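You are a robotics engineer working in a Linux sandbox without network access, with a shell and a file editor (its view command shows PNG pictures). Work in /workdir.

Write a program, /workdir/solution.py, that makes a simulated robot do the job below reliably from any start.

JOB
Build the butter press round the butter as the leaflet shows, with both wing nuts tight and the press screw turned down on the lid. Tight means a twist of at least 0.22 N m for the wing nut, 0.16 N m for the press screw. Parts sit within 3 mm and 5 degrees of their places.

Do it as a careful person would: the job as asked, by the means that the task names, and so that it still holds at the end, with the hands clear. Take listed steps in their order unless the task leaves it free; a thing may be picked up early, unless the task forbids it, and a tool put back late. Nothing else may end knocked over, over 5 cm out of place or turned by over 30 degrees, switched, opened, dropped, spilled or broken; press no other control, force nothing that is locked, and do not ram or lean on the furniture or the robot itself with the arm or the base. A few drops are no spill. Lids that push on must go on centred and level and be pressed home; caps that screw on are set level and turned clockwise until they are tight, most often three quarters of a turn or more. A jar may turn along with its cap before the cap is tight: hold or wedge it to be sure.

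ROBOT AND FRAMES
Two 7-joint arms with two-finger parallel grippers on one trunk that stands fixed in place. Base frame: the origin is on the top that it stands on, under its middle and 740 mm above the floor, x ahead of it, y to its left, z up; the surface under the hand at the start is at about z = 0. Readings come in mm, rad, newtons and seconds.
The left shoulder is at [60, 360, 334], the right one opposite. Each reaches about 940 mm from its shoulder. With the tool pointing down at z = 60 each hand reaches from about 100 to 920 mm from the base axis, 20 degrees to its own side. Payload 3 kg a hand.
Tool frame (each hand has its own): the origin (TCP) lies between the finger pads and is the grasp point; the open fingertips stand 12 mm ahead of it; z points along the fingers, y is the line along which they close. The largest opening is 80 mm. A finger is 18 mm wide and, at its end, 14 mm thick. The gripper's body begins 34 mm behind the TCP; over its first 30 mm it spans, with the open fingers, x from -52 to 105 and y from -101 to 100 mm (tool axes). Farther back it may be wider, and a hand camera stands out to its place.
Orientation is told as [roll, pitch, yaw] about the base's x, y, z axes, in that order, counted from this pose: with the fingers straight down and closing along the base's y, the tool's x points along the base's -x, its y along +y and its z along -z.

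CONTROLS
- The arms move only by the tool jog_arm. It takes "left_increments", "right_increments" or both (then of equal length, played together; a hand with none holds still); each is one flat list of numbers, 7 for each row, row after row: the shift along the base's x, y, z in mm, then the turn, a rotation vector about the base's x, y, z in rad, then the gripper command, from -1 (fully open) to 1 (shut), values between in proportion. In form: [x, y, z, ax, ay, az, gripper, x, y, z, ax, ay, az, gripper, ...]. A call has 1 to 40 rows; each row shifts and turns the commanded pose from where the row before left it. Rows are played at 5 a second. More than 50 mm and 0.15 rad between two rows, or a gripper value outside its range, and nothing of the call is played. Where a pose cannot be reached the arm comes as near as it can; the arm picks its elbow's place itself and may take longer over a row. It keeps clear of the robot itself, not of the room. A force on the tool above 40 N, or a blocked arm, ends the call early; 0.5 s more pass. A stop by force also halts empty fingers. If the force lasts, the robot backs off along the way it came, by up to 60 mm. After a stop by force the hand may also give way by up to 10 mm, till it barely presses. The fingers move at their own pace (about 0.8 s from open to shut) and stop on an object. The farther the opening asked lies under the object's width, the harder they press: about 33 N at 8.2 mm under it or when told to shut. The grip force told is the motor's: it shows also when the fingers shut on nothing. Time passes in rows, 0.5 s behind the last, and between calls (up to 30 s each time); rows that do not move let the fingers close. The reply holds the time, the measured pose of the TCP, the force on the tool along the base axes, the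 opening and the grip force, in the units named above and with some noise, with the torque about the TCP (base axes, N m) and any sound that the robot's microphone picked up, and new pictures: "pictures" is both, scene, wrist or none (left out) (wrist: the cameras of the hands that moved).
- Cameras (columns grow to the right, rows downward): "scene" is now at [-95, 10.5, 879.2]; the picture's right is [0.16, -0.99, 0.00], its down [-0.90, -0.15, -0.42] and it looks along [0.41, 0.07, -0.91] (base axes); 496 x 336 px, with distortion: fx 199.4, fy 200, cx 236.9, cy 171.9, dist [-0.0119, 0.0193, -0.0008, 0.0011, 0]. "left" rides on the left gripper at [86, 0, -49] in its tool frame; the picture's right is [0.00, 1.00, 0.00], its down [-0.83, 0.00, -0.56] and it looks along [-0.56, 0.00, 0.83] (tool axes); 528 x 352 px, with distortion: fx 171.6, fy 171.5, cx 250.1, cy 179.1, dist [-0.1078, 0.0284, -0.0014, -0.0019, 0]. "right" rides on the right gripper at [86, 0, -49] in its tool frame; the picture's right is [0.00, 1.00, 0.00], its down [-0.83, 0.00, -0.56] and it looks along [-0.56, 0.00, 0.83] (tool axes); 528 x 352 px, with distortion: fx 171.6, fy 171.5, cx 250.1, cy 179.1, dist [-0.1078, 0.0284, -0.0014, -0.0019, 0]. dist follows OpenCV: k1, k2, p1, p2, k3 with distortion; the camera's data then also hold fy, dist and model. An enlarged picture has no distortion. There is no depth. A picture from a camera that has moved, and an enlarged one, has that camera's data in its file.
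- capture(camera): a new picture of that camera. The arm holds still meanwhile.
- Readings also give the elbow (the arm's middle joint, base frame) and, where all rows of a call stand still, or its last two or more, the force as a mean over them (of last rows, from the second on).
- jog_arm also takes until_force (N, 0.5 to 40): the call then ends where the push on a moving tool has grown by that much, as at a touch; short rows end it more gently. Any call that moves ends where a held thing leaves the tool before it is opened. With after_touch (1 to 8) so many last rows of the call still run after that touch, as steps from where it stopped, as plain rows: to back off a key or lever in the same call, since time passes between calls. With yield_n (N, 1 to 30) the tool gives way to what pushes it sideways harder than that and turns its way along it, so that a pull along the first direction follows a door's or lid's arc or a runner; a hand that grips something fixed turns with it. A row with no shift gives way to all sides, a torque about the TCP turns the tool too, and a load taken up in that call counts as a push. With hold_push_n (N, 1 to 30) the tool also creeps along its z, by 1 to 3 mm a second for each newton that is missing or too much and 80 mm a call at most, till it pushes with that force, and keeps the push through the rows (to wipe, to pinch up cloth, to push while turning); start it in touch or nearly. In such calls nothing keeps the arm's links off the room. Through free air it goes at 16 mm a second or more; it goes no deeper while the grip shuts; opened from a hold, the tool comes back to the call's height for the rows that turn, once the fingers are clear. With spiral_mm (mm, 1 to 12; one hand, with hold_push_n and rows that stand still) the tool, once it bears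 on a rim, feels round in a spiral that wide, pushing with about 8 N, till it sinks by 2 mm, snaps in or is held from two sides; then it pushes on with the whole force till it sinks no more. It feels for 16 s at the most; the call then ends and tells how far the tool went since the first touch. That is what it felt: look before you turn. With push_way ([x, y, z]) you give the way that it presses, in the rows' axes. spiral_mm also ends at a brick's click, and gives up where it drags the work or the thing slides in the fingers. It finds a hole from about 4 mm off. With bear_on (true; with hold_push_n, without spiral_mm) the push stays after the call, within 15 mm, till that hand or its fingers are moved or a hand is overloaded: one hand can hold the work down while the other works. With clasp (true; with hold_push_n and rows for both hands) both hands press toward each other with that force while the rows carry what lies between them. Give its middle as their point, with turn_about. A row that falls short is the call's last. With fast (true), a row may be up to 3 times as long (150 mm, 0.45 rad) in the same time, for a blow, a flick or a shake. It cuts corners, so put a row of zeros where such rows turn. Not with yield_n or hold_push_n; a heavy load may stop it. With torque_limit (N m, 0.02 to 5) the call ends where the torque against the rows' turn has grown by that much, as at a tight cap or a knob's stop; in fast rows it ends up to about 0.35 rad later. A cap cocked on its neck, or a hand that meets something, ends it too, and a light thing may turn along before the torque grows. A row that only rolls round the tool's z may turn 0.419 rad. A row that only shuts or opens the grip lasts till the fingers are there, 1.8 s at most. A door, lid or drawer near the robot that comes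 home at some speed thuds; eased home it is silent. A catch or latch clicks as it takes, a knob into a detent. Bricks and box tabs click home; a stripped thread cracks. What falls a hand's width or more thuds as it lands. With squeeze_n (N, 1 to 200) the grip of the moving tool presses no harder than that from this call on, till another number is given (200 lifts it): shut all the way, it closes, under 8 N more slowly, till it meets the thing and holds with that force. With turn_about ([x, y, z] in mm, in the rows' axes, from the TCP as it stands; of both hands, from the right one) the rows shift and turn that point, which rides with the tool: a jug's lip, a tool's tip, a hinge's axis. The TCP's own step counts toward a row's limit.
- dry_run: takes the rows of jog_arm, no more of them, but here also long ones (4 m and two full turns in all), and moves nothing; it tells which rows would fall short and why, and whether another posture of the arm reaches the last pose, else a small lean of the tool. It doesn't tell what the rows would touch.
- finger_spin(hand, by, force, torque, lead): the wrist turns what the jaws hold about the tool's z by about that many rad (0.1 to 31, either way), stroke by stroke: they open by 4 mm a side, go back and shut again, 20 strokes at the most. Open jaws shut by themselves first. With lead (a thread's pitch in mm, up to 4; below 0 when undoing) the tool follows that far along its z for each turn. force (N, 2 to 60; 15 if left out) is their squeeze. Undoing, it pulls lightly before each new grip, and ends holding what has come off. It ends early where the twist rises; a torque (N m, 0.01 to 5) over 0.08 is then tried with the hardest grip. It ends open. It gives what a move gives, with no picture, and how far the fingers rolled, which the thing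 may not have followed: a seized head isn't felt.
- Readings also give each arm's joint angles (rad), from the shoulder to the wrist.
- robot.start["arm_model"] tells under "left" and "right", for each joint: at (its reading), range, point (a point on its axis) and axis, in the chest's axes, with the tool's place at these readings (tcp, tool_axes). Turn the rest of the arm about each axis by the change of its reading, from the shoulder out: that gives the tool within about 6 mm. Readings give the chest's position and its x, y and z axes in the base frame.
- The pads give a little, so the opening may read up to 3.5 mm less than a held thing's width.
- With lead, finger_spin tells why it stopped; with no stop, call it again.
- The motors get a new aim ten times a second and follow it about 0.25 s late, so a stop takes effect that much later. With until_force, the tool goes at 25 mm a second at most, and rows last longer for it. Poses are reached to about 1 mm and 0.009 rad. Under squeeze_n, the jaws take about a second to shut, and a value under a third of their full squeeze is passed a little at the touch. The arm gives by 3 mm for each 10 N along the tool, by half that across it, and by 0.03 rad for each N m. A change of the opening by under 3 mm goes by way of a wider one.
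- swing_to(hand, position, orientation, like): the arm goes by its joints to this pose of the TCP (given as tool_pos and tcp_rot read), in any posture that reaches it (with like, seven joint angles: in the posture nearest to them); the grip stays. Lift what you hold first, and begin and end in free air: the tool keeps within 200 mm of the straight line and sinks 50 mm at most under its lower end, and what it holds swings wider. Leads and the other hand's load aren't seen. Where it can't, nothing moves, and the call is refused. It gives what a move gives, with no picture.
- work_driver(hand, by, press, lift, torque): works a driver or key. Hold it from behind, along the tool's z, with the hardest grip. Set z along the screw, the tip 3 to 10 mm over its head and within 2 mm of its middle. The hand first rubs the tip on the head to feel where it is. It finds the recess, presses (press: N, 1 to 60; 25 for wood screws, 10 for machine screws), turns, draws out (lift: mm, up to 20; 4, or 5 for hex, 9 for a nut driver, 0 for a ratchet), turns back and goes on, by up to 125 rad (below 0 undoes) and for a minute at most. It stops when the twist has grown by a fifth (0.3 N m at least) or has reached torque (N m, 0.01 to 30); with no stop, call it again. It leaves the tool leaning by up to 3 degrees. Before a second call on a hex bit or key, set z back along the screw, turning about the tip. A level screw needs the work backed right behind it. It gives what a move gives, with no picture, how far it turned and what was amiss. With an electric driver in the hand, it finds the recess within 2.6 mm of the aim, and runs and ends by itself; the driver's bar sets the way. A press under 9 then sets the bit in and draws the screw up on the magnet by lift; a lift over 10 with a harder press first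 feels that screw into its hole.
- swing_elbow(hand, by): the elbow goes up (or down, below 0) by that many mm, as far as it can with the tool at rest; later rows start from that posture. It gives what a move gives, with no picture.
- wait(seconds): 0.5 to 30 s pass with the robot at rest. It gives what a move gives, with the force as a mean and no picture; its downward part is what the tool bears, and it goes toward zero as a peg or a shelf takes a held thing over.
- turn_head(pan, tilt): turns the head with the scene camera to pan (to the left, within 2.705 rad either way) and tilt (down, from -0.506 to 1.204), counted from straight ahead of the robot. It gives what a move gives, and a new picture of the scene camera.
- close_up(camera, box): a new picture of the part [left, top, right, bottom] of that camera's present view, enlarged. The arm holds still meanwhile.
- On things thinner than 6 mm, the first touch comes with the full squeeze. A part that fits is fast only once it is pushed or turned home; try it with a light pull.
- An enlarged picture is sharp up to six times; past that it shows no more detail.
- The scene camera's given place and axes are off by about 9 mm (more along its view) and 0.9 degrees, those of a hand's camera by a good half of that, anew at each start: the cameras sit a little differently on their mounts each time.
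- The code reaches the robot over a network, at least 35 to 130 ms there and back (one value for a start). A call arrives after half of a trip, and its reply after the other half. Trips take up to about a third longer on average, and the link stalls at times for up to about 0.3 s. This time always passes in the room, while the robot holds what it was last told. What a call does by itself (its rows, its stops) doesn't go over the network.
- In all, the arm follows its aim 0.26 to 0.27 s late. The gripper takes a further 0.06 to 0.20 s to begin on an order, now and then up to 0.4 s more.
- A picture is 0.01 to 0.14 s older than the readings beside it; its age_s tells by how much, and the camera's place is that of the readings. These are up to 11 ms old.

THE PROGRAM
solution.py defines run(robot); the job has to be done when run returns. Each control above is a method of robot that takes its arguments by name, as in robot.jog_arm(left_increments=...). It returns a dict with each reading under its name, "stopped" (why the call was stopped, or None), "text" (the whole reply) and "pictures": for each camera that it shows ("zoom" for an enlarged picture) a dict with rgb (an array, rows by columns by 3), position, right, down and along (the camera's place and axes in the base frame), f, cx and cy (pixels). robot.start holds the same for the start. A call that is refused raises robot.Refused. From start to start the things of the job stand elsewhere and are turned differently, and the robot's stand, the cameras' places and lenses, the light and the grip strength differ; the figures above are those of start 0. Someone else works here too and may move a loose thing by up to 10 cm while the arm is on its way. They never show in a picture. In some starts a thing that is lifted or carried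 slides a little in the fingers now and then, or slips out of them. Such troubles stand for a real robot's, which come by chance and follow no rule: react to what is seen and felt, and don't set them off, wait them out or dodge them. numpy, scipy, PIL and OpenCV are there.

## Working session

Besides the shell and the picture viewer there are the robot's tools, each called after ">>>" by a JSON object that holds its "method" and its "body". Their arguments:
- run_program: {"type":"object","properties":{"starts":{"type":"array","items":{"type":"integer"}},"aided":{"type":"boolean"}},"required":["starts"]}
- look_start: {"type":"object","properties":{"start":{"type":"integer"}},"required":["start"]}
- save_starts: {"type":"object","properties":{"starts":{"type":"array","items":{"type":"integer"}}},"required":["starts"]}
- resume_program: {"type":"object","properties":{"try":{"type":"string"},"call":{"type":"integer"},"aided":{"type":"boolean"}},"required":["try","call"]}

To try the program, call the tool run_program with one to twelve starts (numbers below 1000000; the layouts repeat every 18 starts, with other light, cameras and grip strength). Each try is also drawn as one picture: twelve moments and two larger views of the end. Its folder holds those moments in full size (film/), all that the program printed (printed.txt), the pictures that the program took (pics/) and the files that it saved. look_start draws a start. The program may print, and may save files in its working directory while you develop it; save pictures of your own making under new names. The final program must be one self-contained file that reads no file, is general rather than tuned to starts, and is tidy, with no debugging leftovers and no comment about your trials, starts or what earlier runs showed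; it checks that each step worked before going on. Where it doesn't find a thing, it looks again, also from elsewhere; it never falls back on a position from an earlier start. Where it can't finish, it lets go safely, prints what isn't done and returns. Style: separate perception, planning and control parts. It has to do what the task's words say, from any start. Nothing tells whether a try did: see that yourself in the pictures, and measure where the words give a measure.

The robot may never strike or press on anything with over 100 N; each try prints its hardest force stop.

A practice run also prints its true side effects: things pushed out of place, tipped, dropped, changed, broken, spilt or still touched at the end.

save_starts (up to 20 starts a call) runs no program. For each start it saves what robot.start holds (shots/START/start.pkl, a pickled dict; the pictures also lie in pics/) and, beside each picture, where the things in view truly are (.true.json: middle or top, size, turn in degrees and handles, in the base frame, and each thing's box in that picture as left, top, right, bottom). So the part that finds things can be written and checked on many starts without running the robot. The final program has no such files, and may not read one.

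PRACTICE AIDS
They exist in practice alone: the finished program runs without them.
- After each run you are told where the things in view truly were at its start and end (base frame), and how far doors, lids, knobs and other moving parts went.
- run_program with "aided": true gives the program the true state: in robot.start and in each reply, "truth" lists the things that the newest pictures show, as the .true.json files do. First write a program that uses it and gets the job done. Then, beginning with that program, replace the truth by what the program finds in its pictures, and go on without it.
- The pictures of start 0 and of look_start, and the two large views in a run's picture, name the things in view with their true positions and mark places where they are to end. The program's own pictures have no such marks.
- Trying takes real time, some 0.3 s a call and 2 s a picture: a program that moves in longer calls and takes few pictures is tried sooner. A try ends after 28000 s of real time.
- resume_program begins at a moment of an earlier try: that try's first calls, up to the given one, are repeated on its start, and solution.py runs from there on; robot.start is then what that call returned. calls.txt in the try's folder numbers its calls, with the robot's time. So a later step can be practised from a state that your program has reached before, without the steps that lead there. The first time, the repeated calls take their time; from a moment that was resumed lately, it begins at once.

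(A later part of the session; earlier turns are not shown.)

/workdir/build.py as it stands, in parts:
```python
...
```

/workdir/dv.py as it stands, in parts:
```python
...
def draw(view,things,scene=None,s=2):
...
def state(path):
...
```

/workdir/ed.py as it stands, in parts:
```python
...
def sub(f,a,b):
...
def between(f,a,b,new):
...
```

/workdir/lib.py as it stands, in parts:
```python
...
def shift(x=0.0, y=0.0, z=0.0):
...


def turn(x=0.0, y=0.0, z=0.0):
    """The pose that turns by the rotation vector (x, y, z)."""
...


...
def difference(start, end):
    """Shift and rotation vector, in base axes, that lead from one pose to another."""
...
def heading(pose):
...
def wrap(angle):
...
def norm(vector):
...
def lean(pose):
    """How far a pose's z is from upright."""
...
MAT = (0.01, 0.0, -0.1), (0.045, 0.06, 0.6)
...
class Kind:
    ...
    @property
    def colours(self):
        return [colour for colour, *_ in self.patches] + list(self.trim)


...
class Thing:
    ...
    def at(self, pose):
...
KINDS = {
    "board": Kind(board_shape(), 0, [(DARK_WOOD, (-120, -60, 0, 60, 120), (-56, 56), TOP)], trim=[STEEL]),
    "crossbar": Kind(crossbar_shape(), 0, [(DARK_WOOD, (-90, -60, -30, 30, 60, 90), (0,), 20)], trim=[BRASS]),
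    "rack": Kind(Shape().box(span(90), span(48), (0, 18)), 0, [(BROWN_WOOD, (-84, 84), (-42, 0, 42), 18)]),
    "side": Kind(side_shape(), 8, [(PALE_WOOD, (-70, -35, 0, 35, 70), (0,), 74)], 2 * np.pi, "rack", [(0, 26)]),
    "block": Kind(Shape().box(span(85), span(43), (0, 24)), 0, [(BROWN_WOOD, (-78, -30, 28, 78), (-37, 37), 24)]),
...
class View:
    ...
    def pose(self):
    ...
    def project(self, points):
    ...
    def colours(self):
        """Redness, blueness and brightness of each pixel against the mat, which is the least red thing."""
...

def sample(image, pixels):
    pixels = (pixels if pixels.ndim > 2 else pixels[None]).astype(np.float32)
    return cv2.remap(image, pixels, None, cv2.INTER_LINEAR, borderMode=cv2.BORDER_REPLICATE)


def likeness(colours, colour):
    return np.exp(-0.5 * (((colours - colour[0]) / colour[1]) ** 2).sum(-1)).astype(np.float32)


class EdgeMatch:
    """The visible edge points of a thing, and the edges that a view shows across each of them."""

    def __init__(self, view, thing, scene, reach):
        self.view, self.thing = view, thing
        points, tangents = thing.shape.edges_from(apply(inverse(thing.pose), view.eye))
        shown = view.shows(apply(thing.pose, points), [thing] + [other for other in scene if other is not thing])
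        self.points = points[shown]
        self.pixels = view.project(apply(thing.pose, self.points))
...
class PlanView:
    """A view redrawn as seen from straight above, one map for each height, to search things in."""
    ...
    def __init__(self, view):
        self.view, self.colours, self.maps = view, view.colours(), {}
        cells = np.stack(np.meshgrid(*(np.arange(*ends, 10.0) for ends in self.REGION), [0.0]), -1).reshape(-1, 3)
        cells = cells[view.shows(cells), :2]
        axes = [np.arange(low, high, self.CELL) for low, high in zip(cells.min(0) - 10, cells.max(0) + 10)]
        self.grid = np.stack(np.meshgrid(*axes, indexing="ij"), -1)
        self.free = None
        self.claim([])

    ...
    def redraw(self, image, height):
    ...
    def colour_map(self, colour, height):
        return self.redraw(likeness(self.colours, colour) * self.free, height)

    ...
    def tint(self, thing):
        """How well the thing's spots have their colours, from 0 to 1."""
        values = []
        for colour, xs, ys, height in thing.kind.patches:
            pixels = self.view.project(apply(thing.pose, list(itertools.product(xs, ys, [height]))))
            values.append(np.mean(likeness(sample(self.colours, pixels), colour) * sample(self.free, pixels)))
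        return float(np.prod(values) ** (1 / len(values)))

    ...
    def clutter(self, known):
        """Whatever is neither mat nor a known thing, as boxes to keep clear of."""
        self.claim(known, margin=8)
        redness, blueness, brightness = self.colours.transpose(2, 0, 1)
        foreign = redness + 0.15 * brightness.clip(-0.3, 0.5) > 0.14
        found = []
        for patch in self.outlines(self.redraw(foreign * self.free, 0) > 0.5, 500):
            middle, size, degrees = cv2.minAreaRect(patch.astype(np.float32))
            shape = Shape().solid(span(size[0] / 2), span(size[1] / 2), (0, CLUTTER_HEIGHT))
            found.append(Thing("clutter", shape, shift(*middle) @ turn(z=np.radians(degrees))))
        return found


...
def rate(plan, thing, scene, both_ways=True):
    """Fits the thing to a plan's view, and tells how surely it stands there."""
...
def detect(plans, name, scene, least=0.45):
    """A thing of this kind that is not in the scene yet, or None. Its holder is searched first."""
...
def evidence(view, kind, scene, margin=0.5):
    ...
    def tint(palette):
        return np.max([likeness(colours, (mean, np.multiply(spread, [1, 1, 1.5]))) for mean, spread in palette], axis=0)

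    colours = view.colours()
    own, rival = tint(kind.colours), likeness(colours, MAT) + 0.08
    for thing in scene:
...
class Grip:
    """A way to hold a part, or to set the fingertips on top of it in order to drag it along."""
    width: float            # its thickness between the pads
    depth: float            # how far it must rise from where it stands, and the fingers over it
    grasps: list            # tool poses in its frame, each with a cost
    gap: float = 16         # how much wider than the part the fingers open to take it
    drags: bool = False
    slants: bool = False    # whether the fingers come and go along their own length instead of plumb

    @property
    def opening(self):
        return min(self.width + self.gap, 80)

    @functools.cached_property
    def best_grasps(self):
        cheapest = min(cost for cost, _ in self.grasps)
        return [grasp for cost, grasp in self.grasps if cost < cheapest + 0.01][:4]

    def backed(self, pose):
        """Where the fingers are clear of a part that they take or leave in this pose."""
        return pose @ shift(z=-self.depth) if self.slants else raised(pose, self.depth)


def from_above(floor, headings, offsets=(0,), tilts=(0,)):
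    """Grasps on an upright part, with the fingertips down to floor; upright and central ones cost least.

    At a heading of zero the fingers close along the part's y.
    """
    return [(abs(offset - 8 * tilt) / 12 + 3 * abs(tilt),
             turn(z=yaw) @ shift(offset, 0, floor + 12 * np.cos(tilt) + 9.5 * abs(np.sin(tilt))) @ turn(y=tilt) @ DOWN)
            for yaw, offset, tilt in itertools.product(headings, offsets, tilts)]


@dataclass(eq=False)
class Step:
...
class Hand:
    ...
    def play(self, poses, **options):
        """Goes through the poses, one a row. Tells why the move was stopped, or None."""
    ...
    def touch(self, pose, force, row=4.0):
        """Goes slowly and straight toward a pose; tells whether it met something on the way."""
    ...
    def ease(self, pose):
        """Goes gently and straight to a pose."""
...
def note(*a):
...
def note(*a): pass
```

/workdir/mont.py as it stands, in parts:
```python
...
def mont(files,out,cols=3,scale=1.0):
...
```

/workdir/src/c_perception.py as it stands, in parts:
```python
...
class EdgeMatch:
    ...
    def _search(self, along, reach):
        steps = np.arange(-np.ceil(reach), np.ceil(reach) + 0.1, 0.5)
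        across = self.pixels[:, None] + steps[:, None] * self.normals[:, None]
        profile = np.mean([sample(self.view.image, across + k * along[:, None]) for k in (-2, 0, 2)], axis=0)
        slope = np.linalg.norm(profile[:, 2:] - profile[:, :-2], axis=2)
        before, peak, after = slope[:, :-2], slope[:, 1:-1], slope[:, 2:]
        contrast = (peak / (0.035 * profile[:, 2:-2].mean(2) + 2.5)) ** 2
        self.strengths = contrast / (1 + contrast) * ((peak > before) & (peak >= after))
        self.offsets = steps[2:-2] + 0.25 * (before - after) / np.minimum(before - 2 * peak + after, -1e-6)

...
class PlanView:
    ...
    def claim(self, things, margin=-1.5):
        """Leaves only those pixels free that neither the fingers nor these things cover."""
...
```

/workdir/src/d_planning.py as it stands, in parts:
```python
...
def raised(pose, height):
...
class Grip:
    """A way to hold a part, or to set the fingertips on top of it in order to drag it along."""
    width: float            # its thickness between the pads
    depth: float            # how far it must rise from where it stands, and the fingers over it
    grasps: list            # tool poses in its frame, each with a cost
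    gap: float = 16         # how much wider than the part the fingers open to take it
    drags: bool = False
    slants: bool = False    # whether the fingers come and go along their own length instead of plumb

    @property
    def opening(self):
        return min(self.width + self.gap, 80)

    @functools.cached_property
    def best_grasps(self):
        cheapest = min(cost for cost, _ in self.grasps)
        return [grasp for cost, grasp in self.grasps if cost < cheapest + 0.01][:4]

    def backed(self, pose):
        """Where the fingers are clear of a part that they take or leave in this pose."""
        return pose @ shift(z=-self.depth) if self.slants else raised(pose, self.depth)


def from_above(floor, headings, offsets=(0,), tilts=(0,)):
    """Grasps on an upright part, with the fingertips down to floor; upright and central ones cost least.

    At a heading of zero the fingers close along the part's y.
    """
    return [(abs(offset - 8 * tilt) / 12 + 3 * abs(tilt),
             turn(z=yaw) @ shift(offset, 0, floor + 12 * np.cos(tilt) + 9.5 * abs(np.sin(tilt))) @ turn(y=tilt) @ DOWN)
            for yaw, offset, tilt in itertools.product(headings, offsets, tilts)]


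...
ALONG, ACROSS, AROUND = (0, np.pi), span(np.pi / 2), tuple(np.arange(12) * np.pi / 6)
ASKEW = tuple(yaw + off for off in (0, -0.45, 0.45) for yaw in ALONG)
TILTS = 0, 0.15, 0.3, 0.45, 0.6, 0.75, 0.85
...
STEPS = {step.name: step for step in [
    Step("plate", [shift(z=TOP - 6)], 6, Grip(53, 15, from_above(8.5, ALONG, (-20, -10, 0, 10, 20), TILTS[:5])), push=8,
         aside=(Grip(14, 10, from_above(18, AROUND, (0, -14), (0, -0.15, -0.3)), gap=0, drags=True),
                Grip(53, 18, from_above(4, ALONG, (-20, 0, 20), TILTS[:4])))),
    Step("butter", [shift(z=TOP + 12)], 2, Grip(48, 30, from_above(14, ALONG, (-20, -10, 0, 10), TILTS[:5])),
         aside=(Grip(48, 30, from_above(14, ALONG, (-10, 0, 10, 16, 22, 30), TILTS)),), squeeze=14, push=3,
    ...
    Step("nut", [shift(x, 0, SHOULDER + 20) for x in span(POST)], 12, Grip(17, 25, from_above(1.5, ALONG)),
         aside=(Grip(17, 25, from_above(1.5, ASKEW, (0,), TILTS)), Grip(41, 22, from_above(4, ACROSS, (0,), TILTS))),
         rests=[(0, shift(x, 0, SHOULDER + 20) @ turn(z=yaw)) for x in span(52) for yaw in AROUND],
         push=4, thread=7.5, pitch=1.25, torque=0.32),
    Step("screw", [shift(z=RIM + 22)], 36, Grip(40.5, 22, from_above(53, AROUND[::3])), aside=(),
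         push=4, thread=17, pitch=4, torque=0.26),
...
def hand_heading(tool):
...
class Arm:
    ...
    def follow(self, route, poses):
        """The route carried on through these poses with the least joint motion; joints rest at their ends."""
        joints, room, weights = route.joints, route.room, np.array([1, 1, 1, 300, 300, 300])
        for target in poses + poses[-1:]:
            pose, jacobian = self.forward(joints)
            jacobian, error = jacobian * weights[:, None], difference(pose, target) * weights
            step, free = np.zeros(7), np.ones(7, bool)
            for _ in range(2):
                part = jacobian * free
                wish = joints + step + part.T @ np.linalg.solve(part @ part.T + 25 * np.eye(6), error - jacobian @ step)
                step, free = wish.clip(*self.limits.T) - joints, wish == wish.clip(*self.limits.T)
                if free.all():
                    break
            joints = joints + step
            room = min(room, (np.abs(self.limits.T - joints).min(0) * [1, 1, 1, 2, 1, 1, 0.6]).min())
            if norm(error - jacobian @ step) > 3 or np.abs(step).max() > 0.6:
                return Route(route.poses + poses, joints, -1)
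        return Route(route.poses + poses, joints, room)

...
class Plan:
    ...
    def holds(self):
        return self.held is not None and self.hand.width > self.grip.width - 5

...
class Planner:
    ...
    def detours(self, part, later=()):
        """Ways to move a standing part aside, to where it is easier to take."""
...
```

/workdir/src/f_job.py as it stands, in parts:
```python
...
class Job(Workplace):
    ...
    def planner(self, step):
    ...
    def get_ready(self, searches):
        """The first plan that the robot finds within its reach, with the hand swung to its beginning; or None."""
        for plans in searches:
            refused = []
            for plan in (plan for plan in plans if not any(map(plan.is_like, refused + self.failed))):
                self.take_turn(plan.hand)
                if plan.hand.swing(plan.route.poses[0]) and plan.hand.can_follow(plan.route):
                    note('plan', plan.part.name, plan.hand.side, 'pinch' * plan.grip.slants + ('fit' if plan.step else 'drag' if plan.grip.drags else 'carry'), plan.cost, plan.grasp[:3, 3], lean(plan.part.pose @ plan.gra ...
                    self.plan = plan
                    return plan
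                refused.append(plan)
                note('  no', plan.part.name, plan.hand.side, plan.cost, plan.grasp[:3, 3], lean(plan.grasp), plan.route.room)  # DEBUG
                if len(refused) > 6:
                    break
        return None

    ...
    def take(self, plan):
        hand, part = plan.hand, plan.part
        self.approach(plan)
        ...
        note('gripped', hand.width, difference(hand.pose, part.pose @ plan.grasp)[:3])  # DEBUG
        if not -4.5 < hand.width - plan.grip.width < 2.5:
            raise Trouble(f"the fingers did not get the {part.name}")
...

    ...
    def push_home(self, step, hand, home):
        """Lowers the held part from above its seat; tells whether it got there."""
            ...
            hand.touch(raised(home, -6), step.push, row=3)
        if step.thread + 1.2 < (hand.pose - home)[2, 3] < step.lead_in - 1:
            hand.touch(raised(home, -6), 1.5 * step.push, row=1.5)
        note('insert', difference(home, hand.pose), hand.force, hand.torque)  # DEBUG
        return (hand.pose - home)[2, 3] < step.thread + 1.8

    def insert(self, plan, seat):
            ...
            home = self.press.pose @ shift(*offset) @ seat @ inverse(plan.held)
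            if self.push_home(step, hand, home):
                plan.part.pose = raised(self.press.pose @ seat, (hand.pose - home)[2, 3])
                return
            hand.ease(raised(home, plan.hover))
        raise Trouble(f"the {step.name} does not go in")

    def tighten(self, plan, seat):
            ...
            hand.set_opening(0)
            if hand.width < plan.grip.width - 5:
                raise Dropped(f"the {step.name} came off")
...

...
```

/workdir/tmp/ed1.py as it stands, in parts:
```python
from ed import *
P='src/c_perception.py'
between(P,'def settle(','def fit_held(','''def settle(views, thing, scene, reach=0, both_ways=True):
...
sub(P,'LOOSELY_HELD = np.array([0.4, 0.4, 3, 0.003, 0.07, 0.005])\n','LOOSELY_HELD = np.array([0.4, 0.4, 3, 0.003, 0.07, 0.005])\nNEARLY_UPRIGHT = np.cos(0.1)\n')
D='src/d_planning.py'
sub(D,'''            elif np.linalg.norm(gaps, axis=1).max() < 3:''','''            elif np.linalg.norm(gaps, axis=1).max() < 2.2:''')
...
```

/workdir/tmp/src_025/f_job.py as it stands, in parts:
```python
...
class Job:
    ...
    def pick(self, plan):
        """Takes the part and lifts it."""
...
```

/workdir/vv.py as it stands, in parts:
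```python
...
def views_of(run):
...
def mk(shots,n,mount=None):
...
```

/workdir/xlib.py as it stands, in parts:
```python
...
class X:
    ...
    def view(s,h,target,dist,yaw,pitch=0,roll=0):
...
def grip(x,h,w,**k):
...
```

```bash
cd /workdir && for d in runs/039_*; do echo $d $(grep END $d/log.txt) $(stat -c '%w %y' $d/log.txt | awk '{print substr($2,1,8), substr($5,1,8)}'); done; grep -h -E 'TROUBLE|stop stopped|swing stopped|TIPPED|press moved|insert early' runs/039_start{141,157,161,148,151,153,160}/log.txt | grep -v 'torque grew' | cut -c1-230; grep -h lifted runs/039_*/log.txt | sed 's/.*\[//; s/\]//' | awk '{print $3}' | sort -n | awk '{a[NR]=$1} END {print a[1],a[2],a[3],a[5],a[10],a[int(NR/2)],a[NR]}'
```

```text
runs/039_start141 591 1130.7 END 1505.9 35.9 14:34:35 14:59:41
runs/039_start143 590 1151.8 END 1606.4 40.1 14:34:59 15:01:45
runs/039_start144 679 1395.9 END 1577.9 137.6 14:35:27 15:01:45
runs/039_start146 578 1091.2 END 1516.0 37.7 14:34:37 14:59:53
runs/039_start148 640 1261.8 END 1696.3 52.1 14:35:26 15:03:42
runs/039_start150 572 1173.7 END 1593.5 42.0 14:34:58 15:01:31
runs/039_start151 962 1895.2 END 2277.1 115.0 14:35:00 15:12:58
runs/039_start153 614 1167.4 END 1530.4 45.7 14:34:36 15:00:07
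runs/039_start157 633 1245.6 END 1645.7 50.1 14:35:22 15:02:48
runs/039_start159 2695 5141.1 END 4727.5 642.9 14:34:36 15:53:23
runs/039_start160 595 1165.3 END 1584.9 47.3 14:35:00 15:01:25
runs/039_start161 723 1408.3 END 1838.2 66.0 14:35:25 15:06:03
  44   90.9 stop stopped in row 13 (left hand): the arm was blocked (arm near the other arm); the commanded pose is now the measured one [216.7 294.1 150.5] [0.10 -0.50 -1.10] [0.01 0.04 0.04]
  44   90.9 TROUBLE the hand met something on its way [[216.7 294.1 150.5]]
 272  531.2 TROUBLE the fingers met something beside the crossbar [[454.8 -34.5 33.6]]
 292  559.1 TROUBLE the fingers met something beside the crossbar [[244.6 -108.0 32.3]]
 344  664.1 stop stopped in row 2 (left hand): the held thing left the tool; the commanded pose is now the measured one [335.6 86.5 196.1] [-0.30 0.10 0.30] [0.03 0.04 -0.01]
 344  664.1 TROUBLE the part slipped out of the fingers [[335.6 86.5 196.1] [428.0 -183.5 323.0]]
 366  706.1 TROUBLE the press was not found [[442.8 359.7 352.0]]
 382  736.5 press moved 0.55 <board [328.7 91.0 -0.00] 96.5 err [0.69 -0.05 -0.00] 0.5 t0>
  46   96.7 TROUBLE the plate is not where it was [[210.0 262.1 22.9]]
  84  171.5 TROUBLE the arm fell short [[187.7 297.4 57.2]]
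 198  391.9 stop stopped in row 10 (left hand): the held thing left the tool; the commanded pose is now the measured one [421.1 365.1 269.2] [0.50 -0.30 0.30] [-0.01 0.00 -0.01]
 198  391.9 TROUBLE the part slipped out of the fingers [[421.1 365.1 269.2]]
 589 1161.3 stop stopped in row 6 (right hand): the held thing left the tool; the commanded pose is now the measured one [330.9 -207.0 50.7] [-0.10 -1.00 0.00] [-0.02 0.02 -0.01]
 589 1161.3 TROUBLE the part slipped out of the fingers [[330.9 -207.0 50.7]]
 626 1232.5 stop stopped in row 17 (right hand): the held thing left the tool; the commanded pose is now the measured one [336.1 -18.5 209.7] [-0.90 -0.10 0.00] [0.02 -0.01 -0.01]
 626 1232.5 TROUBLE the part slipped out of the fingers [[336.1 -18.5 209.7]]
  49   97.3 stop stopped in row 7 (left hand): the arm was blocked (arm near the other arm); the commanded pose is now the measured one [293.8 341.9 122.7] [0.50 -0.40 0.40] [0.02 0.00 -0.01]
  49   97.3 TROUBLE the hand met something on its way [[293.8 341.9 122.7]]
  88  167.5 stop stopped in row 10 (left hand): the arm was blocked (arm near the other arm); the commanded pose is now the measured one [267.6 325.3 202.2] [0.20 -0.30 -0.80] [0.01 0.01 0.03]
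  88  167.5 TROUBLE the hand met something on its way [[267.6 325.3 202.2]]
  46   96.8 TROUBLE the plate is not where it was [[242.1 286.7 22.0]]
-4.0 -2.30 -2.10 -2.10 -1.80 -0.80 1.10
```

```bash
cd /workdir && ./lg 039_start141 38 70 200 | head -12; echo; ./lg 039_start153 38 120 200 | head -24; echo; ./lg 039_start157 250 300 200; echo; ./lg 039_start161 270 400 200; grep -B6 'lifted.* -4.0' runs/039_*/log.txt | cut -c1-200
```

```text
  43   87.9 plan plate right drag 6.2 [-7.0 -12.1 32.3] 0.30 0.78 [238.5 273.0] 
  44   90.9 stop stopped in row 13 (left hand): the arm was blocked (arm near the other arm); the commanded pose is now the measured one [216.7 294.1 150.5] [0.10 -0.50 -1.10] [0.01 0.04 0.04]
  44   90.9 TROUBLE the hand met something on its way [[216.7 294.1 150.5]]
  66  130.5 plan plate right drag 6.4 [-12.1 -7.0 32.3] 0.30 0.86 [247.4 300.1] 
  68  134.0 close look 0.86 [-0.34 -0.63] <plate [193.1 299.5 -0] 112.3 err [0.07 0.49 -0] 0.3 t0> v68

  42   84.9 plan plate right fit 8.4 [20.0 0 20.5] 0 0.40 [328.9 63.3] 
  44   89.3 close look 0.87 [-0.40 0.55] <plate [269.5 326.3 -0] 63.9 err [0.50 -0.72 -0] -0.1 t0> v44
  47   94.2 gripped 52.3 [0.10 -0.66 0.90]
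  48   95.5   lifted [-0.50 -0.10 -0.70]
  49   97.3 stop stopped in row 7 (left hand): the arm was blocked (arm near the other arm); the commanded pose is now the measured one [293.8 341.9 122.7] [0.50 -0.40 0.40] [0.02 0 -0.01]
  49   97.3 TROUBLE the hand met something on its way [[293.8 341.9 122.7]]
  54  104.8 set down [0.01 -0.06 -0](0 0 1)
  81  144.0 locate 0.32 0.74 <plate [269.5 326.4 -1.35] -115.9 err [-0.29 0.32 -1.35] 0.1 t0> [0 -0.03 1] v75 v78 v81
  87  164.6 plan plate right drag 2.21 [0 0 30.0] 0 0.79 [296.7 317.3] 
  88  167.5 stop stopped in row 10 (left hand): the arm was blocked (arm near the other arm); the commanded pose is now the measured one [267.6 325.3 202.2] [0.20 -0.30 -0.80] [0.01 0.01 0.03]
  88  167.5 TROUBLE the hand met something on its way [[267.6 325.3 202.2]]
 113  206.2 locate 0.35 0.79 <plate [269.6 326.5 -0.85] -115.9 err [-0.21 0.41 -0.85] 0.1 t0> [0.01 -0.02 1] v107 v110 v113
 119  224.8 plan plate right drag 2.21 [0 0 30.0] 0 0.79 [296.8 317.4] 

 251  491.7 gripped 22.9 [0.68 -0.37 0.78]
 252  493.5   lifted [0.30 0.20 -1.40]
 254  499.9 sight 0.72 [-0.39 -0.29] [-0.19 0.10 -0](0 -1 6) v254 <lid [341.7 79.9 102.3] 87.5 err [-0.35 -0.21 0.28] -0.5 t0>
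 257  505.2 insert [0.75 0.75 -0.23](-1 -4 3) [-0.30 0 0.80] [0.03 -0.03 -0.04]
 261  509.2 verify 0.70 [0.72 0.28 -0.12] v261 <lid [341.6 79.3 79.9] 87.8 err [-1.01 -0.69 -0.12] -0.2 t0>
 268  525.2 plan crossbar left fit 5.5 [-45.0 0 22.5] 0.25 1.08 [341.3 79.0] 
 270  528.1 close look 0.80 [0.01 -0.23] <crossbar [455.1 9.4 0] 89.7 err [0.13 0.41 -1] -0.3 t0> v270
 272  531.2 met [-0.13 1.09 11.1](0 0 -4) [-0.40 -1.20 0.70]
 272  531.2 TROUBLE the fingers met something beside the crossbar [[454.8 -34.5 33.6]]

 270  521.5 plan lid right fit 0.35 [0 0 30.3] 0.30 0.18 [334.6 89.4] 
 272  524.5 close look 0.78 [-0.55 0.01] <lid [323.8 -275.3 0] 84.7 err [0.76 -0.26 0] -0.3 t0> v272
 275  529.0 gripped 23.3 [0.06 -0.76 0.37]
 276  530.9   lifted [-0.10 0.30 -1.40]
 278  537.0   held 0.69 0.76 [-0.29 -0.42 0.09](1 -27 -1) <lid [334.4 86.3 103.7] 90.3 err [0.54 0.27 -0.33] 0.3 t0> <lid [334.6 86.7 103.3] 90.0 err [0.53 0.26 -0.68] 0.0 t0>
 278  537.0 sight 0.76 [-0.65 0.58] [0.20 -0.39 -0.12](0 -3 -6) v278 <lid [334.4 86.3 103.7] 90.3 err [0.54 0.27 -0.33] 0.3 t0>
 281  542.0 insert [-0.17 0.31 -0.03](4 -1 -3) [0.90 -1.20 1.30] [0.06 -0.03 0.02]
 285  546.0 verify 0.66 [-0.72 -0.97 2.14] v285 <lid [333.9 88.4 82.1] 88.9 err [0.62 -1.47 2.14] -0.1 t0>
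 288  552.7 plan crossbar right fit -0.04 [0 0 20.5] 0 0.13 [334.3 89.5] 
 290  556.2 close look 0.71 [0.35 -0.83] <crossbar [245.1 -108.3 0] -1.6 err [0.06 -0.27 -1] -0.6 t0> v290
 292  559.1 met [-0.46 0.27 11.8](3 2 4) [0.10 -0.60 0.40]
 292  559.1 TROUBLE the fingers met something beside the crossbar [[244.6 -108.0 32.3]]
 320  609.1 locate 0.38 0.74 <crossbar [160.7 -73.3 -1.68] -1.1 err [0.67 0.59 -2.68] -0.1 t0> [0 0.01 1] v314 v317 v320
 326  626.0 plan crossbar left fit 0.46 [0 0 20.5] 0 0.35 [334.3 89.2] 
 328  629.9 close look 0.63 [1.19 0.36] <crossbar [161.9 -73.0 0] -1.0 err [1.87 0.95 -1] 0.0 t0> v328
 331  634.7 gripped 33.8 [0.07 -0.45 -0.60]
 332  636.2   lifted [-1.20 -0.40 -1.20]
 338  653.2   side view 0.69 [-0.02 -0.22 0.16](0 -1 1) v338 <board [335.1 89.4 0] 89.6 err [1.14 0.43 0] -0.4 t0>
 338  653.2 sight 0.64 [0.84 0.28] [0.39 0.28 -0.32](0 -3 -3) v335 v338 <crossbar [334.4 88.3 166.4] -89.7 err [0.44 -1.71 -0.58] 0.3 t0>
 342  661.0 insert [0.85 -2.77 20.5](-1 -5 -0) [0.20 -4.3 -1.90] [0.01 0.01 0.05]
 344  664.1 stop stopped in row 2 (left hand): the held thing left the tool; the commanded pose is now the measured one [335.6 86.5 196.1] [-0.30 0.10 0.30] [0.03 0.04 -0.01]
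 344  664.1 TROUBLE the part slipped out of the fingers [[335.6 86.5 196.1] [428.0 -183.5 323.0]]
 382  736.5 press moved 0.55 <board [328.7 91.0 -0] 96.5 err [0.69 -0.05 -0] 0.5 t0>
 391  760.2 locate 0.27 0.67 <crossbar [385.9 79.4 115.4] 63.9 err [-0.26 0.08 -1.64] -0.1 t7> [-0.10 0.05 0.99] v385 v388 v391
 393  767.7 plan crossbar left pinchcarry 2.73 [-0.52 0 15.0] 0.05 0.87 [320.0 -220.0] [0 0 1]
 395  769.8 close look 0.64 [-0.49 -0.24] <crossbar [385.4 79.1 115.4] 64.0 err [-0.74 -0.16 -1.64] 0.0 t7> v395
 398  775.1 gripped 33.9 [1.16 -0.06 1.05]
 399  777.3   lifted [0.30 0.80 -1.50]
runs/039_start148/log.txt-  76  157.2 dry ok
runs/039_start148/log.txt-  76  157.2 plan plate right pinchcarry 12.8 [43.0 0.00 21.0] 0.40 0.27 [180.0 200.0] [0.00 0.00 1.00]
runs/039_start148/log.txt-  78  161.7 close look 0.75 [-1.42 1.24] <plate [161.0 334.4 -0.00] -60.7 err [-0.96 0.39 -0.00] 0.3 t0> v78
runs/039_start148/log.txt-  81  167.6 gripped 52.4 [-0.70 0.20 -0.60]
runs/039_start148/log.txt-  82  169.8 off [5.6 0.50 1.00](5 -12 -13) 0.18 [1.20 0.71 0.20 1.91 0.52 0.26 -1.23]
runs/039_start148/log.txt-  83  170.6 off [5.6 0.50 1.10](5 -12 -13) 0.87 [1.20 0.71 0.20 1.91 0.52 0.26 -1.22]
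runs/039_start148/log.txt:  83  170.6   lifted [7.6 5.0 -4.0]
```

```bash
cd /workdir && cat > m.py <<'E'
from dv import *
from vv import views_of, mk
shots,views=views_of('039_start159')
for n in 37,28:
    v=mk(shots,n); c=v.colours()
    print(n)
    for name,p in dict(butter=(298,456,43),dish=(298+38,456,7),dish2=(298-38,456,7),side=(399,377,82),side2=(451,380,82),rack=(425,379,18),rack2=(425-42,379,18),plate=(193+10,299,18),mat=(350,270,0),mat2=(200,480,0),mat3=(520,300,0),board=(294+56,45,28),bar=(457,143+50,20)).items():
        px=v.project(np.array([p],float))
        if (px>0).all() and px[0,0]<527: print('  ',name,sample(v.image,px).round().ravel(),sample(c,px).round(2).ravel())
big=[k for k in shots if shots[k]['hand']=='left']
print(big[:80])
ims=[np.ascontiguousarray(shots[37]['pic']['rgb'][60:330,180:440,::-1])]
ims=[cv2.resize(ims[0],None,fx=3,fy=3,interpolation=cv2.INTER_CUBIC)]
ims.append(((ims[0]/255.)**5*255).astype(np.uint8))
mont(ims,'tmp/a.png',2)
E
./py m.py
```

```text
37
   butter [255. 255. 246.] [0.11 0.1  0.12]
   dish [254. 250. 219.] [0.13 0.01 0.11]
   dish2 [254. 253. 238.] [0.11 0.08 0.11]
   side [255. 255. 253.] [0.11 0.13 0.12]
   side2 [255. 255. 231.] [0.11 0.04 0.12]
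   rack [153. 100.  60.] [ 0.51 -0.32 -0.77]
   rack2 [193. 132.  87.] [ 0.47 -0.25 -0.51]
   plate [254. 254. 185.] [ 0.11 -0.17  0.12]
   mat [188. 208. 180.] [ 0.01 -0.   -0.07]
   mat2 [201. 226. 196.] [-0.01 -0.    0.01]
   mat3 [204. 225. 196.] [0.01 0.   0.  ]
   board [199. 144. 116.] [ 0.42 -0.06 -0.43]
   bar [209. 138.  99.] [ 0.51 -0.17 -0.47]
28
   rack [107.  66.  38.] [ 0.52 -0.34 -0.72]
   rack2 [128.  81.  50.] [ 0.51 -0.29 -0.53]
   plate [244. 185. 121.] [ 0.36 -0.27  0.24]
   mat [129. 141. 120.] [ 0.   -0.02 -0.02]
   mat3 [131. 144. 122.] [-0.   -0.02  0.  ]
   board [135.  94.  75.] [ 0.43 -0.06 -0.4 ]
   bar [137.  87.  61.] [ 0.51 -0.18 -0.47]
[7, 9, 11, 37, 40, 43, 46, 49, 52, 55, 58, 61, 64, 67, 70, 73, 76, 79, 82, 85, 88, 91, 108, 111, 114, 117, 135, 138, 142, 146, 149, 152, 172, 175, 178, 181, 184, 187, 207, 210, 213, 216, 219, 222, 247, 266, 269, 272, 275, 278, 281, 284, 287, 290, 327, 330, 333, 357, 376, 379, 382, 385, 388, 391, 394, 397, 400, 420, 423, 426, 429, 432, 435, 453, 456, 459, 479, 482, 485, 488]
```

View /workdir/tmp/a.png

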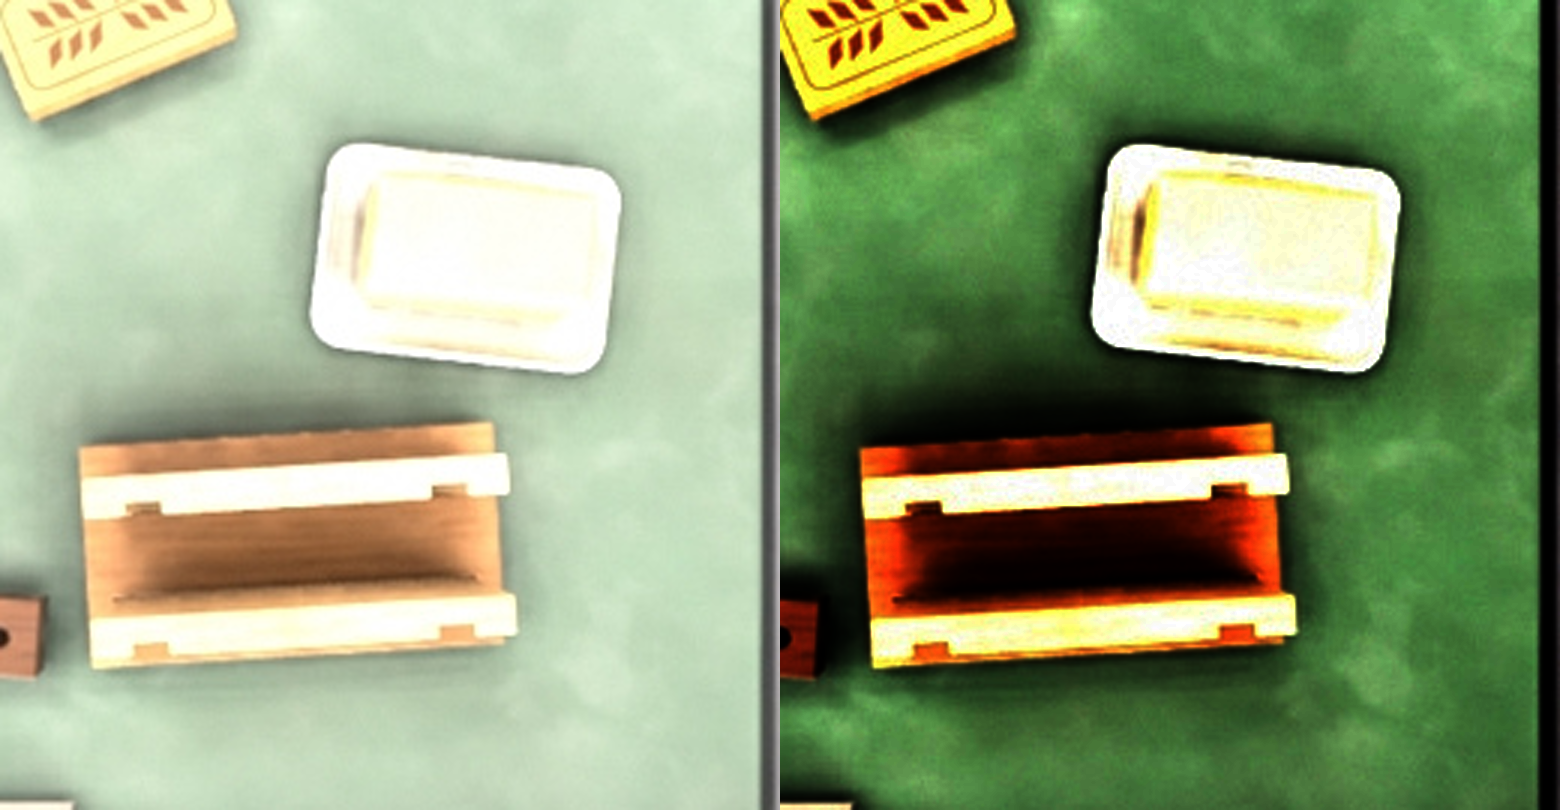

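```bash
cd /workdir && cp -r src tmp/src_1630 && grep -n "likeness\|\.colours" src/*.py | cut -c1-170 && cat > tmp/e.py <<'E'
from ed import *
f='src/c_perception.py'
between(f,'    def colours(self):\n        """Redness','def sample(image','''    @functools.cached_property
    def colours(self):
        """Redness, blueness and brightness of each pixel against the mat, which is the least red thing.

        With them come those of a pixel that is overexposed to pure white.
        """
        red, green, blue = np.log(self.image + 8).transpose(2, 0, 1)
        colours = np.dstack([red - green, blue - green, green])
        mat = np.median(colours[red - green < np.percentile(red - green, 40)], axis=0)
        return colours - mat, [0, 0, np.log(255 + 8)] - mat

    def likeness(self, colour):
        """How like a colour each pixel is, from 0 to 1, given that the camera clips what is too bright."""
        (mean, spread), (colours, white) = colour, self.colours
        excess = max(mean[2] - white[2], 0)
        errors = colours - [mean[0], min(mean[1] + excess, max(mean[1], white[1])), mean[2] - excess]
        errors[..., 0] = np.maximum(errors[..., 0], colours[..., 0] + colours[..., 2] - white[0] - white[2])
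        return np.exp(-0.5 * ((errors / spread) ** 2).sum(-1)).astype(np.float32)


''')
between(f,'def likeness(colours, colour):','class EdgeMatch','')
sub(f,'self.view, self.colours, self.maps = view, view.colours(), {}','self.view, self.likeness, self.maps = view, functools.cache(view.likeness), {}')
sub(f,'return self.redraw(likeness(self.colours, colour) * self.free, height)','return self.redraw(self.likeness(colour) * self.free, height)')
sub(f,'np.mean(likeness(sample(self.colours, pixels), colour) * sample(self.free, pixels))','np.mean(sample(self.likeness(colour), pixels) * sample(self.free, pixels))')
sub(f,'redness, blueness, brightness = self.colours.transpose(2, 0, 1)','redness, _, brightness = self.view.colours[0].transpose(2, 0, 1)')
sub(f,'np.max([likeness(colours, (mean, np.multiply(spread, [1, 1, 1.5]))) for mean, spread in palette], axis=0)\n\n    colours = view.colours()\n    own, rival = tint(kind.colours), likeness(colours, MAT) + 0.08',
 'np.max([likeness((mean, (*spread[:2], 1.5 * spread[2]))) for mean, spread in palette], axis=0)\n\n    likeness = functools.cache(view.likeness)\n    own, rival = tint(kind.colours), likeness(MAT) + 0.08')
E
cat ed.py; PYTHONPATH=. python tmp/e.py; python build.py; cat dv.py; cat > m.py <<'E'
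from dv import *
from vv import views_of, mk
import lib
shots,views=views_of('039_start159')
import dv
plans=[PlanView(mk(shots,n)) for n in (28,31,37)]
board=detect(plans[:1],'board',[],.3)
found=[board]
need=dict(side=2,end=2,clamp=2,nut=2)
for name in list(KINDS)[1:]:
    for _ in range(need.get(name,1)):
        t=detect(plans,name,found)
        print(name, None if not t else (t.pose[:3,3].round(1), round(np.degrees(heading(t.pose)),1), [round(rate(p,t.at(t.pose),found),2) for p in plans]))
        found+=[t] if t else []
E
./py m.py 2>&1 | tail -50
```

```text
src/c_perception.py:72:def likeness(colours, colour):
src/c_perception.py:174:        self.view, self.colours, self.maps = view, view.colours(), {}
src/c_perception.py:190:        return self.redraw(likeness(self.colours, colour) * self.free, height)
src/c_perception.py:241:            values.append(np.mean(likeness(sample(self.colours, pixels), colour) * sample(self.free, pixels)))
src/c_perception.py:271:        redness, blueness, brightness = self.colours.transpose(2, 0, 1)
src/c_perception.py:388:        return np.max([likeness(colours, (mean, np.multiply(spread, [1, 1, 1.5]))) for mean, spread in palette], axis=0)
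src/c_perception.py:390:    colours = view.colours()
src/c_perception.py:391:    own, rival = tint(kind.colours), likeness(colours, MAT) + 0.08
src/c_perception.py:393:        rival = np.maximum(rival, view.cover([thing], margin) * (tint(thing.kind.colours) if thing.kind else own))
def _f(f): return f if '/' in f else '/workdir/src/'+f+('' if f.endswith('.py') else '.py')
def sub(f,a,b):
    f=_f(f); s=open(f).read(); assert s.count(a)==1,(f,a[:60],s.count(a)); open(f,'w').write(s.replace(a,b))
def between(f,a,b,new):
    f=_f(f); s=open(f).read(); assert s.count(a)==1,(f,a[:60],s.count(a)); i=s.index(a); j=len(s) if b is None else s.index(b,i+1)
    open(f,'w').write(s[:i]+new+s[j:])
from lib import *
import pickle,time
from mont import mont
NAMES={'press board':'board','pattern plate':'plate','butter block':'butter','long mould side':'side','short mould end':'end','brass clamp':'clamp','pressing lid':'lid','crossbar':'crossbar','wing nut':'nut','press screw':'screw','grooved block':'rack','holding block':'block','butter dish':'dish'}
def pose_of(p):
    T=shift(*p[0]); T[:3,:3]=p[1]; return T
def view_of(s,mounts,w=80):
    return View(s['pic'],mounts[s['hand']],[Thing('f',finger_shape(w),pose_of(s['pose']))])
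def truth_things(T):
    out=[]
    for t in T:
        if t['name'] in NAMES:
            n=NAMES[t['name']];k=KINDS[n]; out.append(Thing(n,k.shape,shift(*t['centre'][:2],k.foot)@turn(z=np.radians(t['yaw'])),k))
    return out
def draw(view,things,scene=None,s=2):
    im=np.ascontiguousarray(cv2.resize(view.image[...,::-1].clip(0,255).astype(np.uint8),None,fx=s,fy=s,interpolation=cv2.INTER_CUBIC))
    for m in match_edges([view],things,things if scene is None else scene,0):
        g,a=m.errors(1.3*m.blur)
        for u,b in zip(m.pixels,a): cv2.circle(im,tuple(int(v) for v in ((u+.5)*s-.5)*16),16,(0,255,0) if b>.4 else (0,0,255),-1,cv2.LINE_AA,4)
    return im
def err(t,T):
    c=[x for x in T if x.name==t.name]
    if not c: return np.zeros(3)
    x=min(c,key=lambda x:norm(x.pose[:2,3]-t.pose[:2,3])); p=t.kind.period
    return np.r_[t.pose[:2,3]-x.pose[:2,3], np.degrees((heading(t.pose)-heading(x.pose)+p/2)%p-p/2) if p else 0]

def state(path):
    job,n=load('/workdir/runs/'+path)
    for h in job.hands: h.arm.neighbour=h.arm.points[0]*[1,-1,1]
    for t in job.things:
        if t.kind: t.kind=KINDS[t.name]; t.shape=t.kind.shape
    return job
crossbar (array([458.4, 142.5,  -0. ]), np.float64(86.0), [np.float64(0.63), 0.0, np.float64(0.55)])
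rack (array([425.8, 377.3,   0. ]), np.float64(93.1), [0.0, 0.0, np.float64(0.71)])
side (array([451.8, 378.9,   8. ]), np.float64(-86.9), [0.0, 0.0, np.float64(0.7)])
side (array([400. , 376.5,   8. ]), np.float64(-86.8), [0.0, 0.0, np.float64(0.67)])
block (array([ 462.7, -217.1,    0. ]), np.float64(80.8), [np.float64(0.4), np.float64(0.86), 0.0])
end (array([ 462.6, -217. ,    8. ]), np.float64(81.2), [np.float64(0.76), np.float64(0.89), 0.0])
end (array([ 472.2, -157.7,    8. ]), np.float64(-99.1), [np.float64(0.75), np.float64(0.85), 0.0])
screw (array([ 453. , -274.4,    8. ]), np.float64(-99.2), [0.0, np.float64(0.61), 0.0])
dish (array([299.2, 456.4,   0. ]), np.float64(84.8), [0.0, 0.0, np.float64(0.5)])
butter None
lid (array([ 348.6, -255.7,    0. ]), np.float64(84.0), [np.float64(0.52), np.float64(0.9), 0.0])
plate (array([194.7, 299.4,  -0. ]), np.float64(112.5), [np.float64(0.76), 0.0, np.float64(0.62)])
clamp (array([ 227.9, -187.1,    0. ]), np.float64(78.0), [np.float64(0.86), np.float64(0.83), 0.0])
clamp (array([ 339.1, -140.4,   -0. ]), np.float64(94.7), [np.float64(0.81), np.float64(0.73), 0.0])
nut (array([ 259.3, -333.2,   -0. ]), np.float64(97.9), [0.0, np.float64(0.8), 0.0])
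nut (array([ 150.1, -244.6,   -0. ]), np.float64(74.6), [np.float64(0.81), np.float64(0.74), 0.0])
```

```bash
cd /workdir && cat > tmp/e.py <<'E'
from ed import *
f='src/c_perception.py'
sub(f,'''        contrast = (peak / (0.035 * profile[:, 2:-2].mean(2) + 2.5)) ** 2
''','''        level = profile[:, 2:-2].mean(2)
        contrast = (peak / (0.035 * np.minimum(level, 5 * (255 - level)) + 2.5)) ** 2     # edges fade toward pure white
''')
E
PYTHONPATH=. python tmp/e.py; python build.py; cat >> m.py <<'E'
dish=[t for t in found if t.name=='dish'][0]
b=Thing('butter',KINDS['butter'].shape,dish.pose@shift(z=4),KINDS['butter'])
plans[2].claim([])
print(plans[2].tint(b), rate(plans[2],b,[dish]), b.pose[:3,3])
v=plans[2].view; v.image=(v.image/255)**4*255
cv2.imwrite('tmp/a.png',draw(v,[b,dish],[b,dish],5)[450:1000,1350:2000])
E
./py m.py 2>&1 | grep -E -v '^(end|clamp|nut|screw|lid|block)'
```

```text
crossbar (array([458.4, 142.5,  -0. ]), np.float64(86.0), [np.float64(0.63), 0.0, np.float64(0.55)])
rack (array([425.8, 377.3,   0. ]), np.float64(93.1), [0.0, 0.0, np.float64(0.71)])
side (array([451.8, 378.9,   8. ]), np.float64(-86.9), [0.0, 0.0, np.float64(0.73)])
side (array([400. , 376.5,   8. ]), np.float64(-86.8), [0.0, 0.0, np.float64(0.67)])
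dish (array([297.3, 456.8,   0. ]), np.float64(83.7), [0.0, 0.0, np.float64(0.64)])
butter (array([295.1, 456. ,   4. ]), np.float64(-95.2), [0.0, 0.0, np.float64(0.39)])
plate (array([194.7, 299.4,  -0. ]), np.float64(112.5), [np.float64(0.76), 0.0, np.float64(0.65)])
0.8326340317726135 0.3858334147134812 [295.14562376 456.0497282    4.        ]
```

```bash
cd /workdir && cat > tmp/e.py <<'E'
from ed import *
f='src/f_job.py'
sub(f,'''        if step.thread + 1.2 < (hand.pose - home)[2, 3] < step.lead_in - 1:
            hand.touch(raised(home, -6), 1.5 * step.push, row=1.5)
''','''        for _ in range(2):
            gap = (hand.pose - home)[2, 3]
            if step.thread + 1.2 < gap < step.lead_in - 1:      # it has entered and binds: give way to its guides
                note('  binds', difference(home, hand.pose), hand.force)  # DEBUG
                hand.play([shift(*0.3 * hand.force[:2]) @ hand.aim] * 2)
                hand.touch(raised(hand.aim, -gap - 6), 1.5 * step.push, row=1.5)
''')
sub(f,'''            if self.push_home(step, hand, home):
                plan.part.pose = raised(self.press.pose @ seat, (hand.pose - home)[2, 3])
                return
            hand.ease(raised(home, plan.hover))
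''','''            arrived, gap = self.push_home(step, hand, home), (hand.pose - home)[2, 3]
            if arrived:
                plan.part.pose = raised(self.press.pose @ seat, gap)
                return
            hand.ease(raised(hand.aim, plan.hover - gap))
''')
sub(f,'if not -4.5 < hand.width - plan.grip.width < 2.5:','if not plan.grip.narrowest < hand.width < plan.grip.width + 2.5:')
sub(f,'if hand.width < plan.grip.width - 5:','if hand.width < plan.grip.narrowest:')
sub(f,'if len(refused) > 6:','if len(refused) > 9:')
f='src/d_planning.py'
sub(f,'''    @functools.cached_property
    def best_grasps''','''    @property
    def narrowest(self):
        """The least opening that the fingers read while they hold the part."""
        return max(self.width - 5, self.width / 3)

    @functools.cached_property
    def best_grasps''')
sub(f,'self.hand.width > self.grip.width - 5','self.hand.width > self.grip.narrowest')
sub(f,'''         aside=(Grip(17, 25, from_above(1.5, ASKEW, (0,), TILTS)), Grip(41, 22, from_above(4, ACROSS, (0,), TILTS))),
''','''         aside=(Grip(17, 25, from_above(1.5, ASKEW, (0,), TILTS)),
                Grip(41, 22, from_above(4, ACROSS, (0,), TILTS) + from_above(9, ACROSS, (8,), (1.0,), cost=6)),
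                Grip(4, 22, from_above(9, ASKEW, (21,), (0.85, 1.0), cost=6), gap=20)),
''')
sub(f,'def from_above(floor, headings, offsets=(0,), tilts=(0,)):','def from_above(floor, headings, offsets=(0,), tilts=(0,), cost=0):')
sub(f,'return [(abs(offset - 8 * tilt) / 12 + 3 * abs(tilt),','return [(cost + abs(offset - 8 * tilt) / 12 + 3 * abs(tilt),')
E
PYTHONPATH=. python tmp/e.py; python build.py; ls runs/039_start144/*.pkl | tr '\n' ' '; cat > m.py <<'E'
from dv import *
import glob
f=sorted(glob.glob('runs/039_start144/state*.pkl'),key=lambda s:int(s.split('state')[1][:-4]))[-1]
job=state(f[5:])
nut=[t for t in job.things if t.name=='nut'][0]
for d in 135,117,105:
  for h in 0,30,60,90,120,150:
    nut.pose=shift(60+d*np.cos(.4),-360+d*np.sin(.4))@turn(z=np.radians(h)+.4)
    pl=job.planner(STEPS['nut']); t=time.time(); out=[]; seen=[]
    for p in pl.detours(nut):
        if not any(map(p.is_like,seen)):
            seen.append(p); way=p.pick[:3,3]-[60,-360,0]
            out.append(f"{p.hand.side[0]} w{p.grip.width} t{lean(p.pick):.2f} d{norm(way[:2]):.0f} ph{wrap(hand_heading(p.pick)-np.arctan2(way[1],way[0])):.1f} c{p.cost:.0f}")
        if len(seen)>5: break
    print(d,h,f'{time.time()-t:.0f}s',' | '.join(out))
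E
./py m.py
```

```text
runs/039_start144/state159.pkl runs/039_start144/state176.pkl runs/039_start144/state200.pkl runs/039_start144/state226.pkl runs/039_start144/state250.pkl runs/039_start144/state320.pkl runs/039_start144/state345.pkl runs/039_start144/state36.pkl runs/039_start144/state371.pkl runs/039_start144/state392.pkl runs/039_start144/state419.pkl runs/039_start144/state508.pkl runs/039_start144/views.pkl 135 0 3s r w17 t0.85 d135 ph-0.4 c3 | r w17 t0.85 d135 ph0.0 c3 | r w17 t0.85 d135 ph0.5 c3 | r w17 t0.75 d135 ph0.0 c4 | r w17 t0.75 d135 ph-0.4 c5 | r w17 t0.75 d135 ph0.5 c6
135 30 3s r w17 t0.85 d135 ph0.1 c3 | r w17 t0.85 d135 ph0.5 c3 | r w17 t0.75 d135 ph0.1 c4 | r w17 t0.75 d135 ph0.5 c6 | r w17 t0.85 d135 ph1.0 c9 | r w4 t1.00 d156 ph0.1 c9
135 60 3s r w41 t0.85 d135 ph-0.5 c2 | r w17 t0.85 d135 ph0.6 c5 | r w41 t0.75 d135 ph-0.5 c5 | r w17 t0.75 d135 ph0.6 c6 | r w41 t1.00 d142 ph-0.5 c8 | r w17 t0.85 d135 ph1.0 c9
135 90 3s r w41 t0.85 d135 ph0.0 c2 | r w41 t0.75 d135 ph0.0 c3 | r w17 t0.85 d135 ph1.1 c7 | r w41 t1.00 d143 ph0.0 c8 | r w4 t1.00 d145 ph1.0 c11
135 120 2s r w41 t0.85 d135 ph0.5 c2 | r w17 t0.85 d135 ph-0.6 c3 | r w41 t0.75 d135 ph0.5 c6 | r w17 t0.75 d135 ph-0.6 c6 | r w41 t1.00 d142 ph0.5 c8 | r w4 t1.00 d153 ph-0.5 c9
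135 150 3s r w17 t0.85 d135 ph-0.1 c3 | r w17 t0.85 d135 ph-0.5 c3 | r w17 t0.75 d135 ph-0.1 c4 | r w17 t0.75 d135 ph-0.5 c6 | r w41 t0.85 d135 ph1.0 c8 | r w4 t1.00 d154 ph-0.5 c9
117 0 2s r w17 t0.85 d117 ph0.0 c4 | r w17 t0.85 d117 ph-0.5 c4 | r w17 t0.85 d117 ph0.5 c5 | r w4 t1.00 d136 ph-0.4 c9 | r w4 t1.00 d138 ph0.0 c9 | r w4 t1.00 d136 ph0.4 c9
117 30 3s r w17 t0.85 d117 ph0.1 c4 | r w17 t0.85 d117 ph0.5 c5 | r w4 t1.00 d138 ph0.1 c9 | r w4 t1.00 d136 ph0.4 c12 | r w4 t0.85 d130 ph0.8 c16 | l w4 t1.00 d136 ph0.4 c17
117 60 3s r w41 t0.85 d117 ph-0.5 c5 | r w17 t0.85 d117 ph0.6 c6 | r w41 t1.00 d124 ph-0.5 c8 | r w4 t0.85 d129 ph0.9 c13 | r w4 t1.00 d129 ph0.9 c14 | l w4 t0.85 d135 ph0.5 c23
117 90 2s r w41 t0.85 d117 ph0.0 c3 | r w41 t1.00 d125 ph0.0 c8 | r w4 t1.00 d128 ph1.0 c9
117 120 2s r w41 t0.85 d117 ph0.5 c5 | r w17 t0.85 d117 ph-0.6 c6 | r w4 t1.00 d135 ph-0.5 c10 | r w41 t1.00 d124 ph0.5 c11 | l w41 t1.00 d124 ph0.5 c20
117 150 3s r w17 t0.85 d117 ph-0.1 c4 | r w17 t0.85 d117 ph-0.5 c5 | r w4 t1.00 d136 ph-0.4 c9 | r w4 t1.00 d138 ph-0.1 c9 | r w41 t1.00 d121 ph1.0 c13 | l w4 t0.85 d138 ph-0.1 c20
105 0 2s r w4 t0.85 d124 ph-0.4 c9 | r w4 t0.85 d126 ph0.0 c9 | r w4 t0.85 d124 ph0.4 c9 | r w4 t1.00 d124 ph-0.4 c9 | r w4 t1.00 d126 ph0.0 c9 | r w4 t1.00 d124 ph0.4 c9
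105 30 2s r w4 t0.85 d126 ph0.1 c9 | r w4 t1.00 d126 ph0.1 c9 | r w4 t0.85 d124 ph0.4 c10
105 60 2s r w41 t1.00 d112 ph-0.5 c8 | r w4 t1.00 d117 ph0.9 c9 | r w4 t0.85 d123 ph0.5 c10
105 90 2s r w41 t1.00 d113 ph-0.0 c8 | r w4 t1.00 d116 ph1.0 c9
105 120 2s r w41 t0.85 d105 ph0.5 c10 | r w41 t1.00 d112 ph0.5 c12 | r w4 t0.85 d123 ph-0.5 c14 | r w4 t1.00 d123 ph-0.5 c14
105 150 2s r w4 t0.85 d126 ph-0.1 c9 | r w4 t1.00 d126 ph-0.1 c9 | r w4 t0.85 d124 ph-0.4 c9 | r w4 t1.00 d124 ph-0.4 c9 | r w41 t1.00 d109 ph1.0 c10
```

```bash
cd /workdir && python build.py dev
```

```text
(no output)
```

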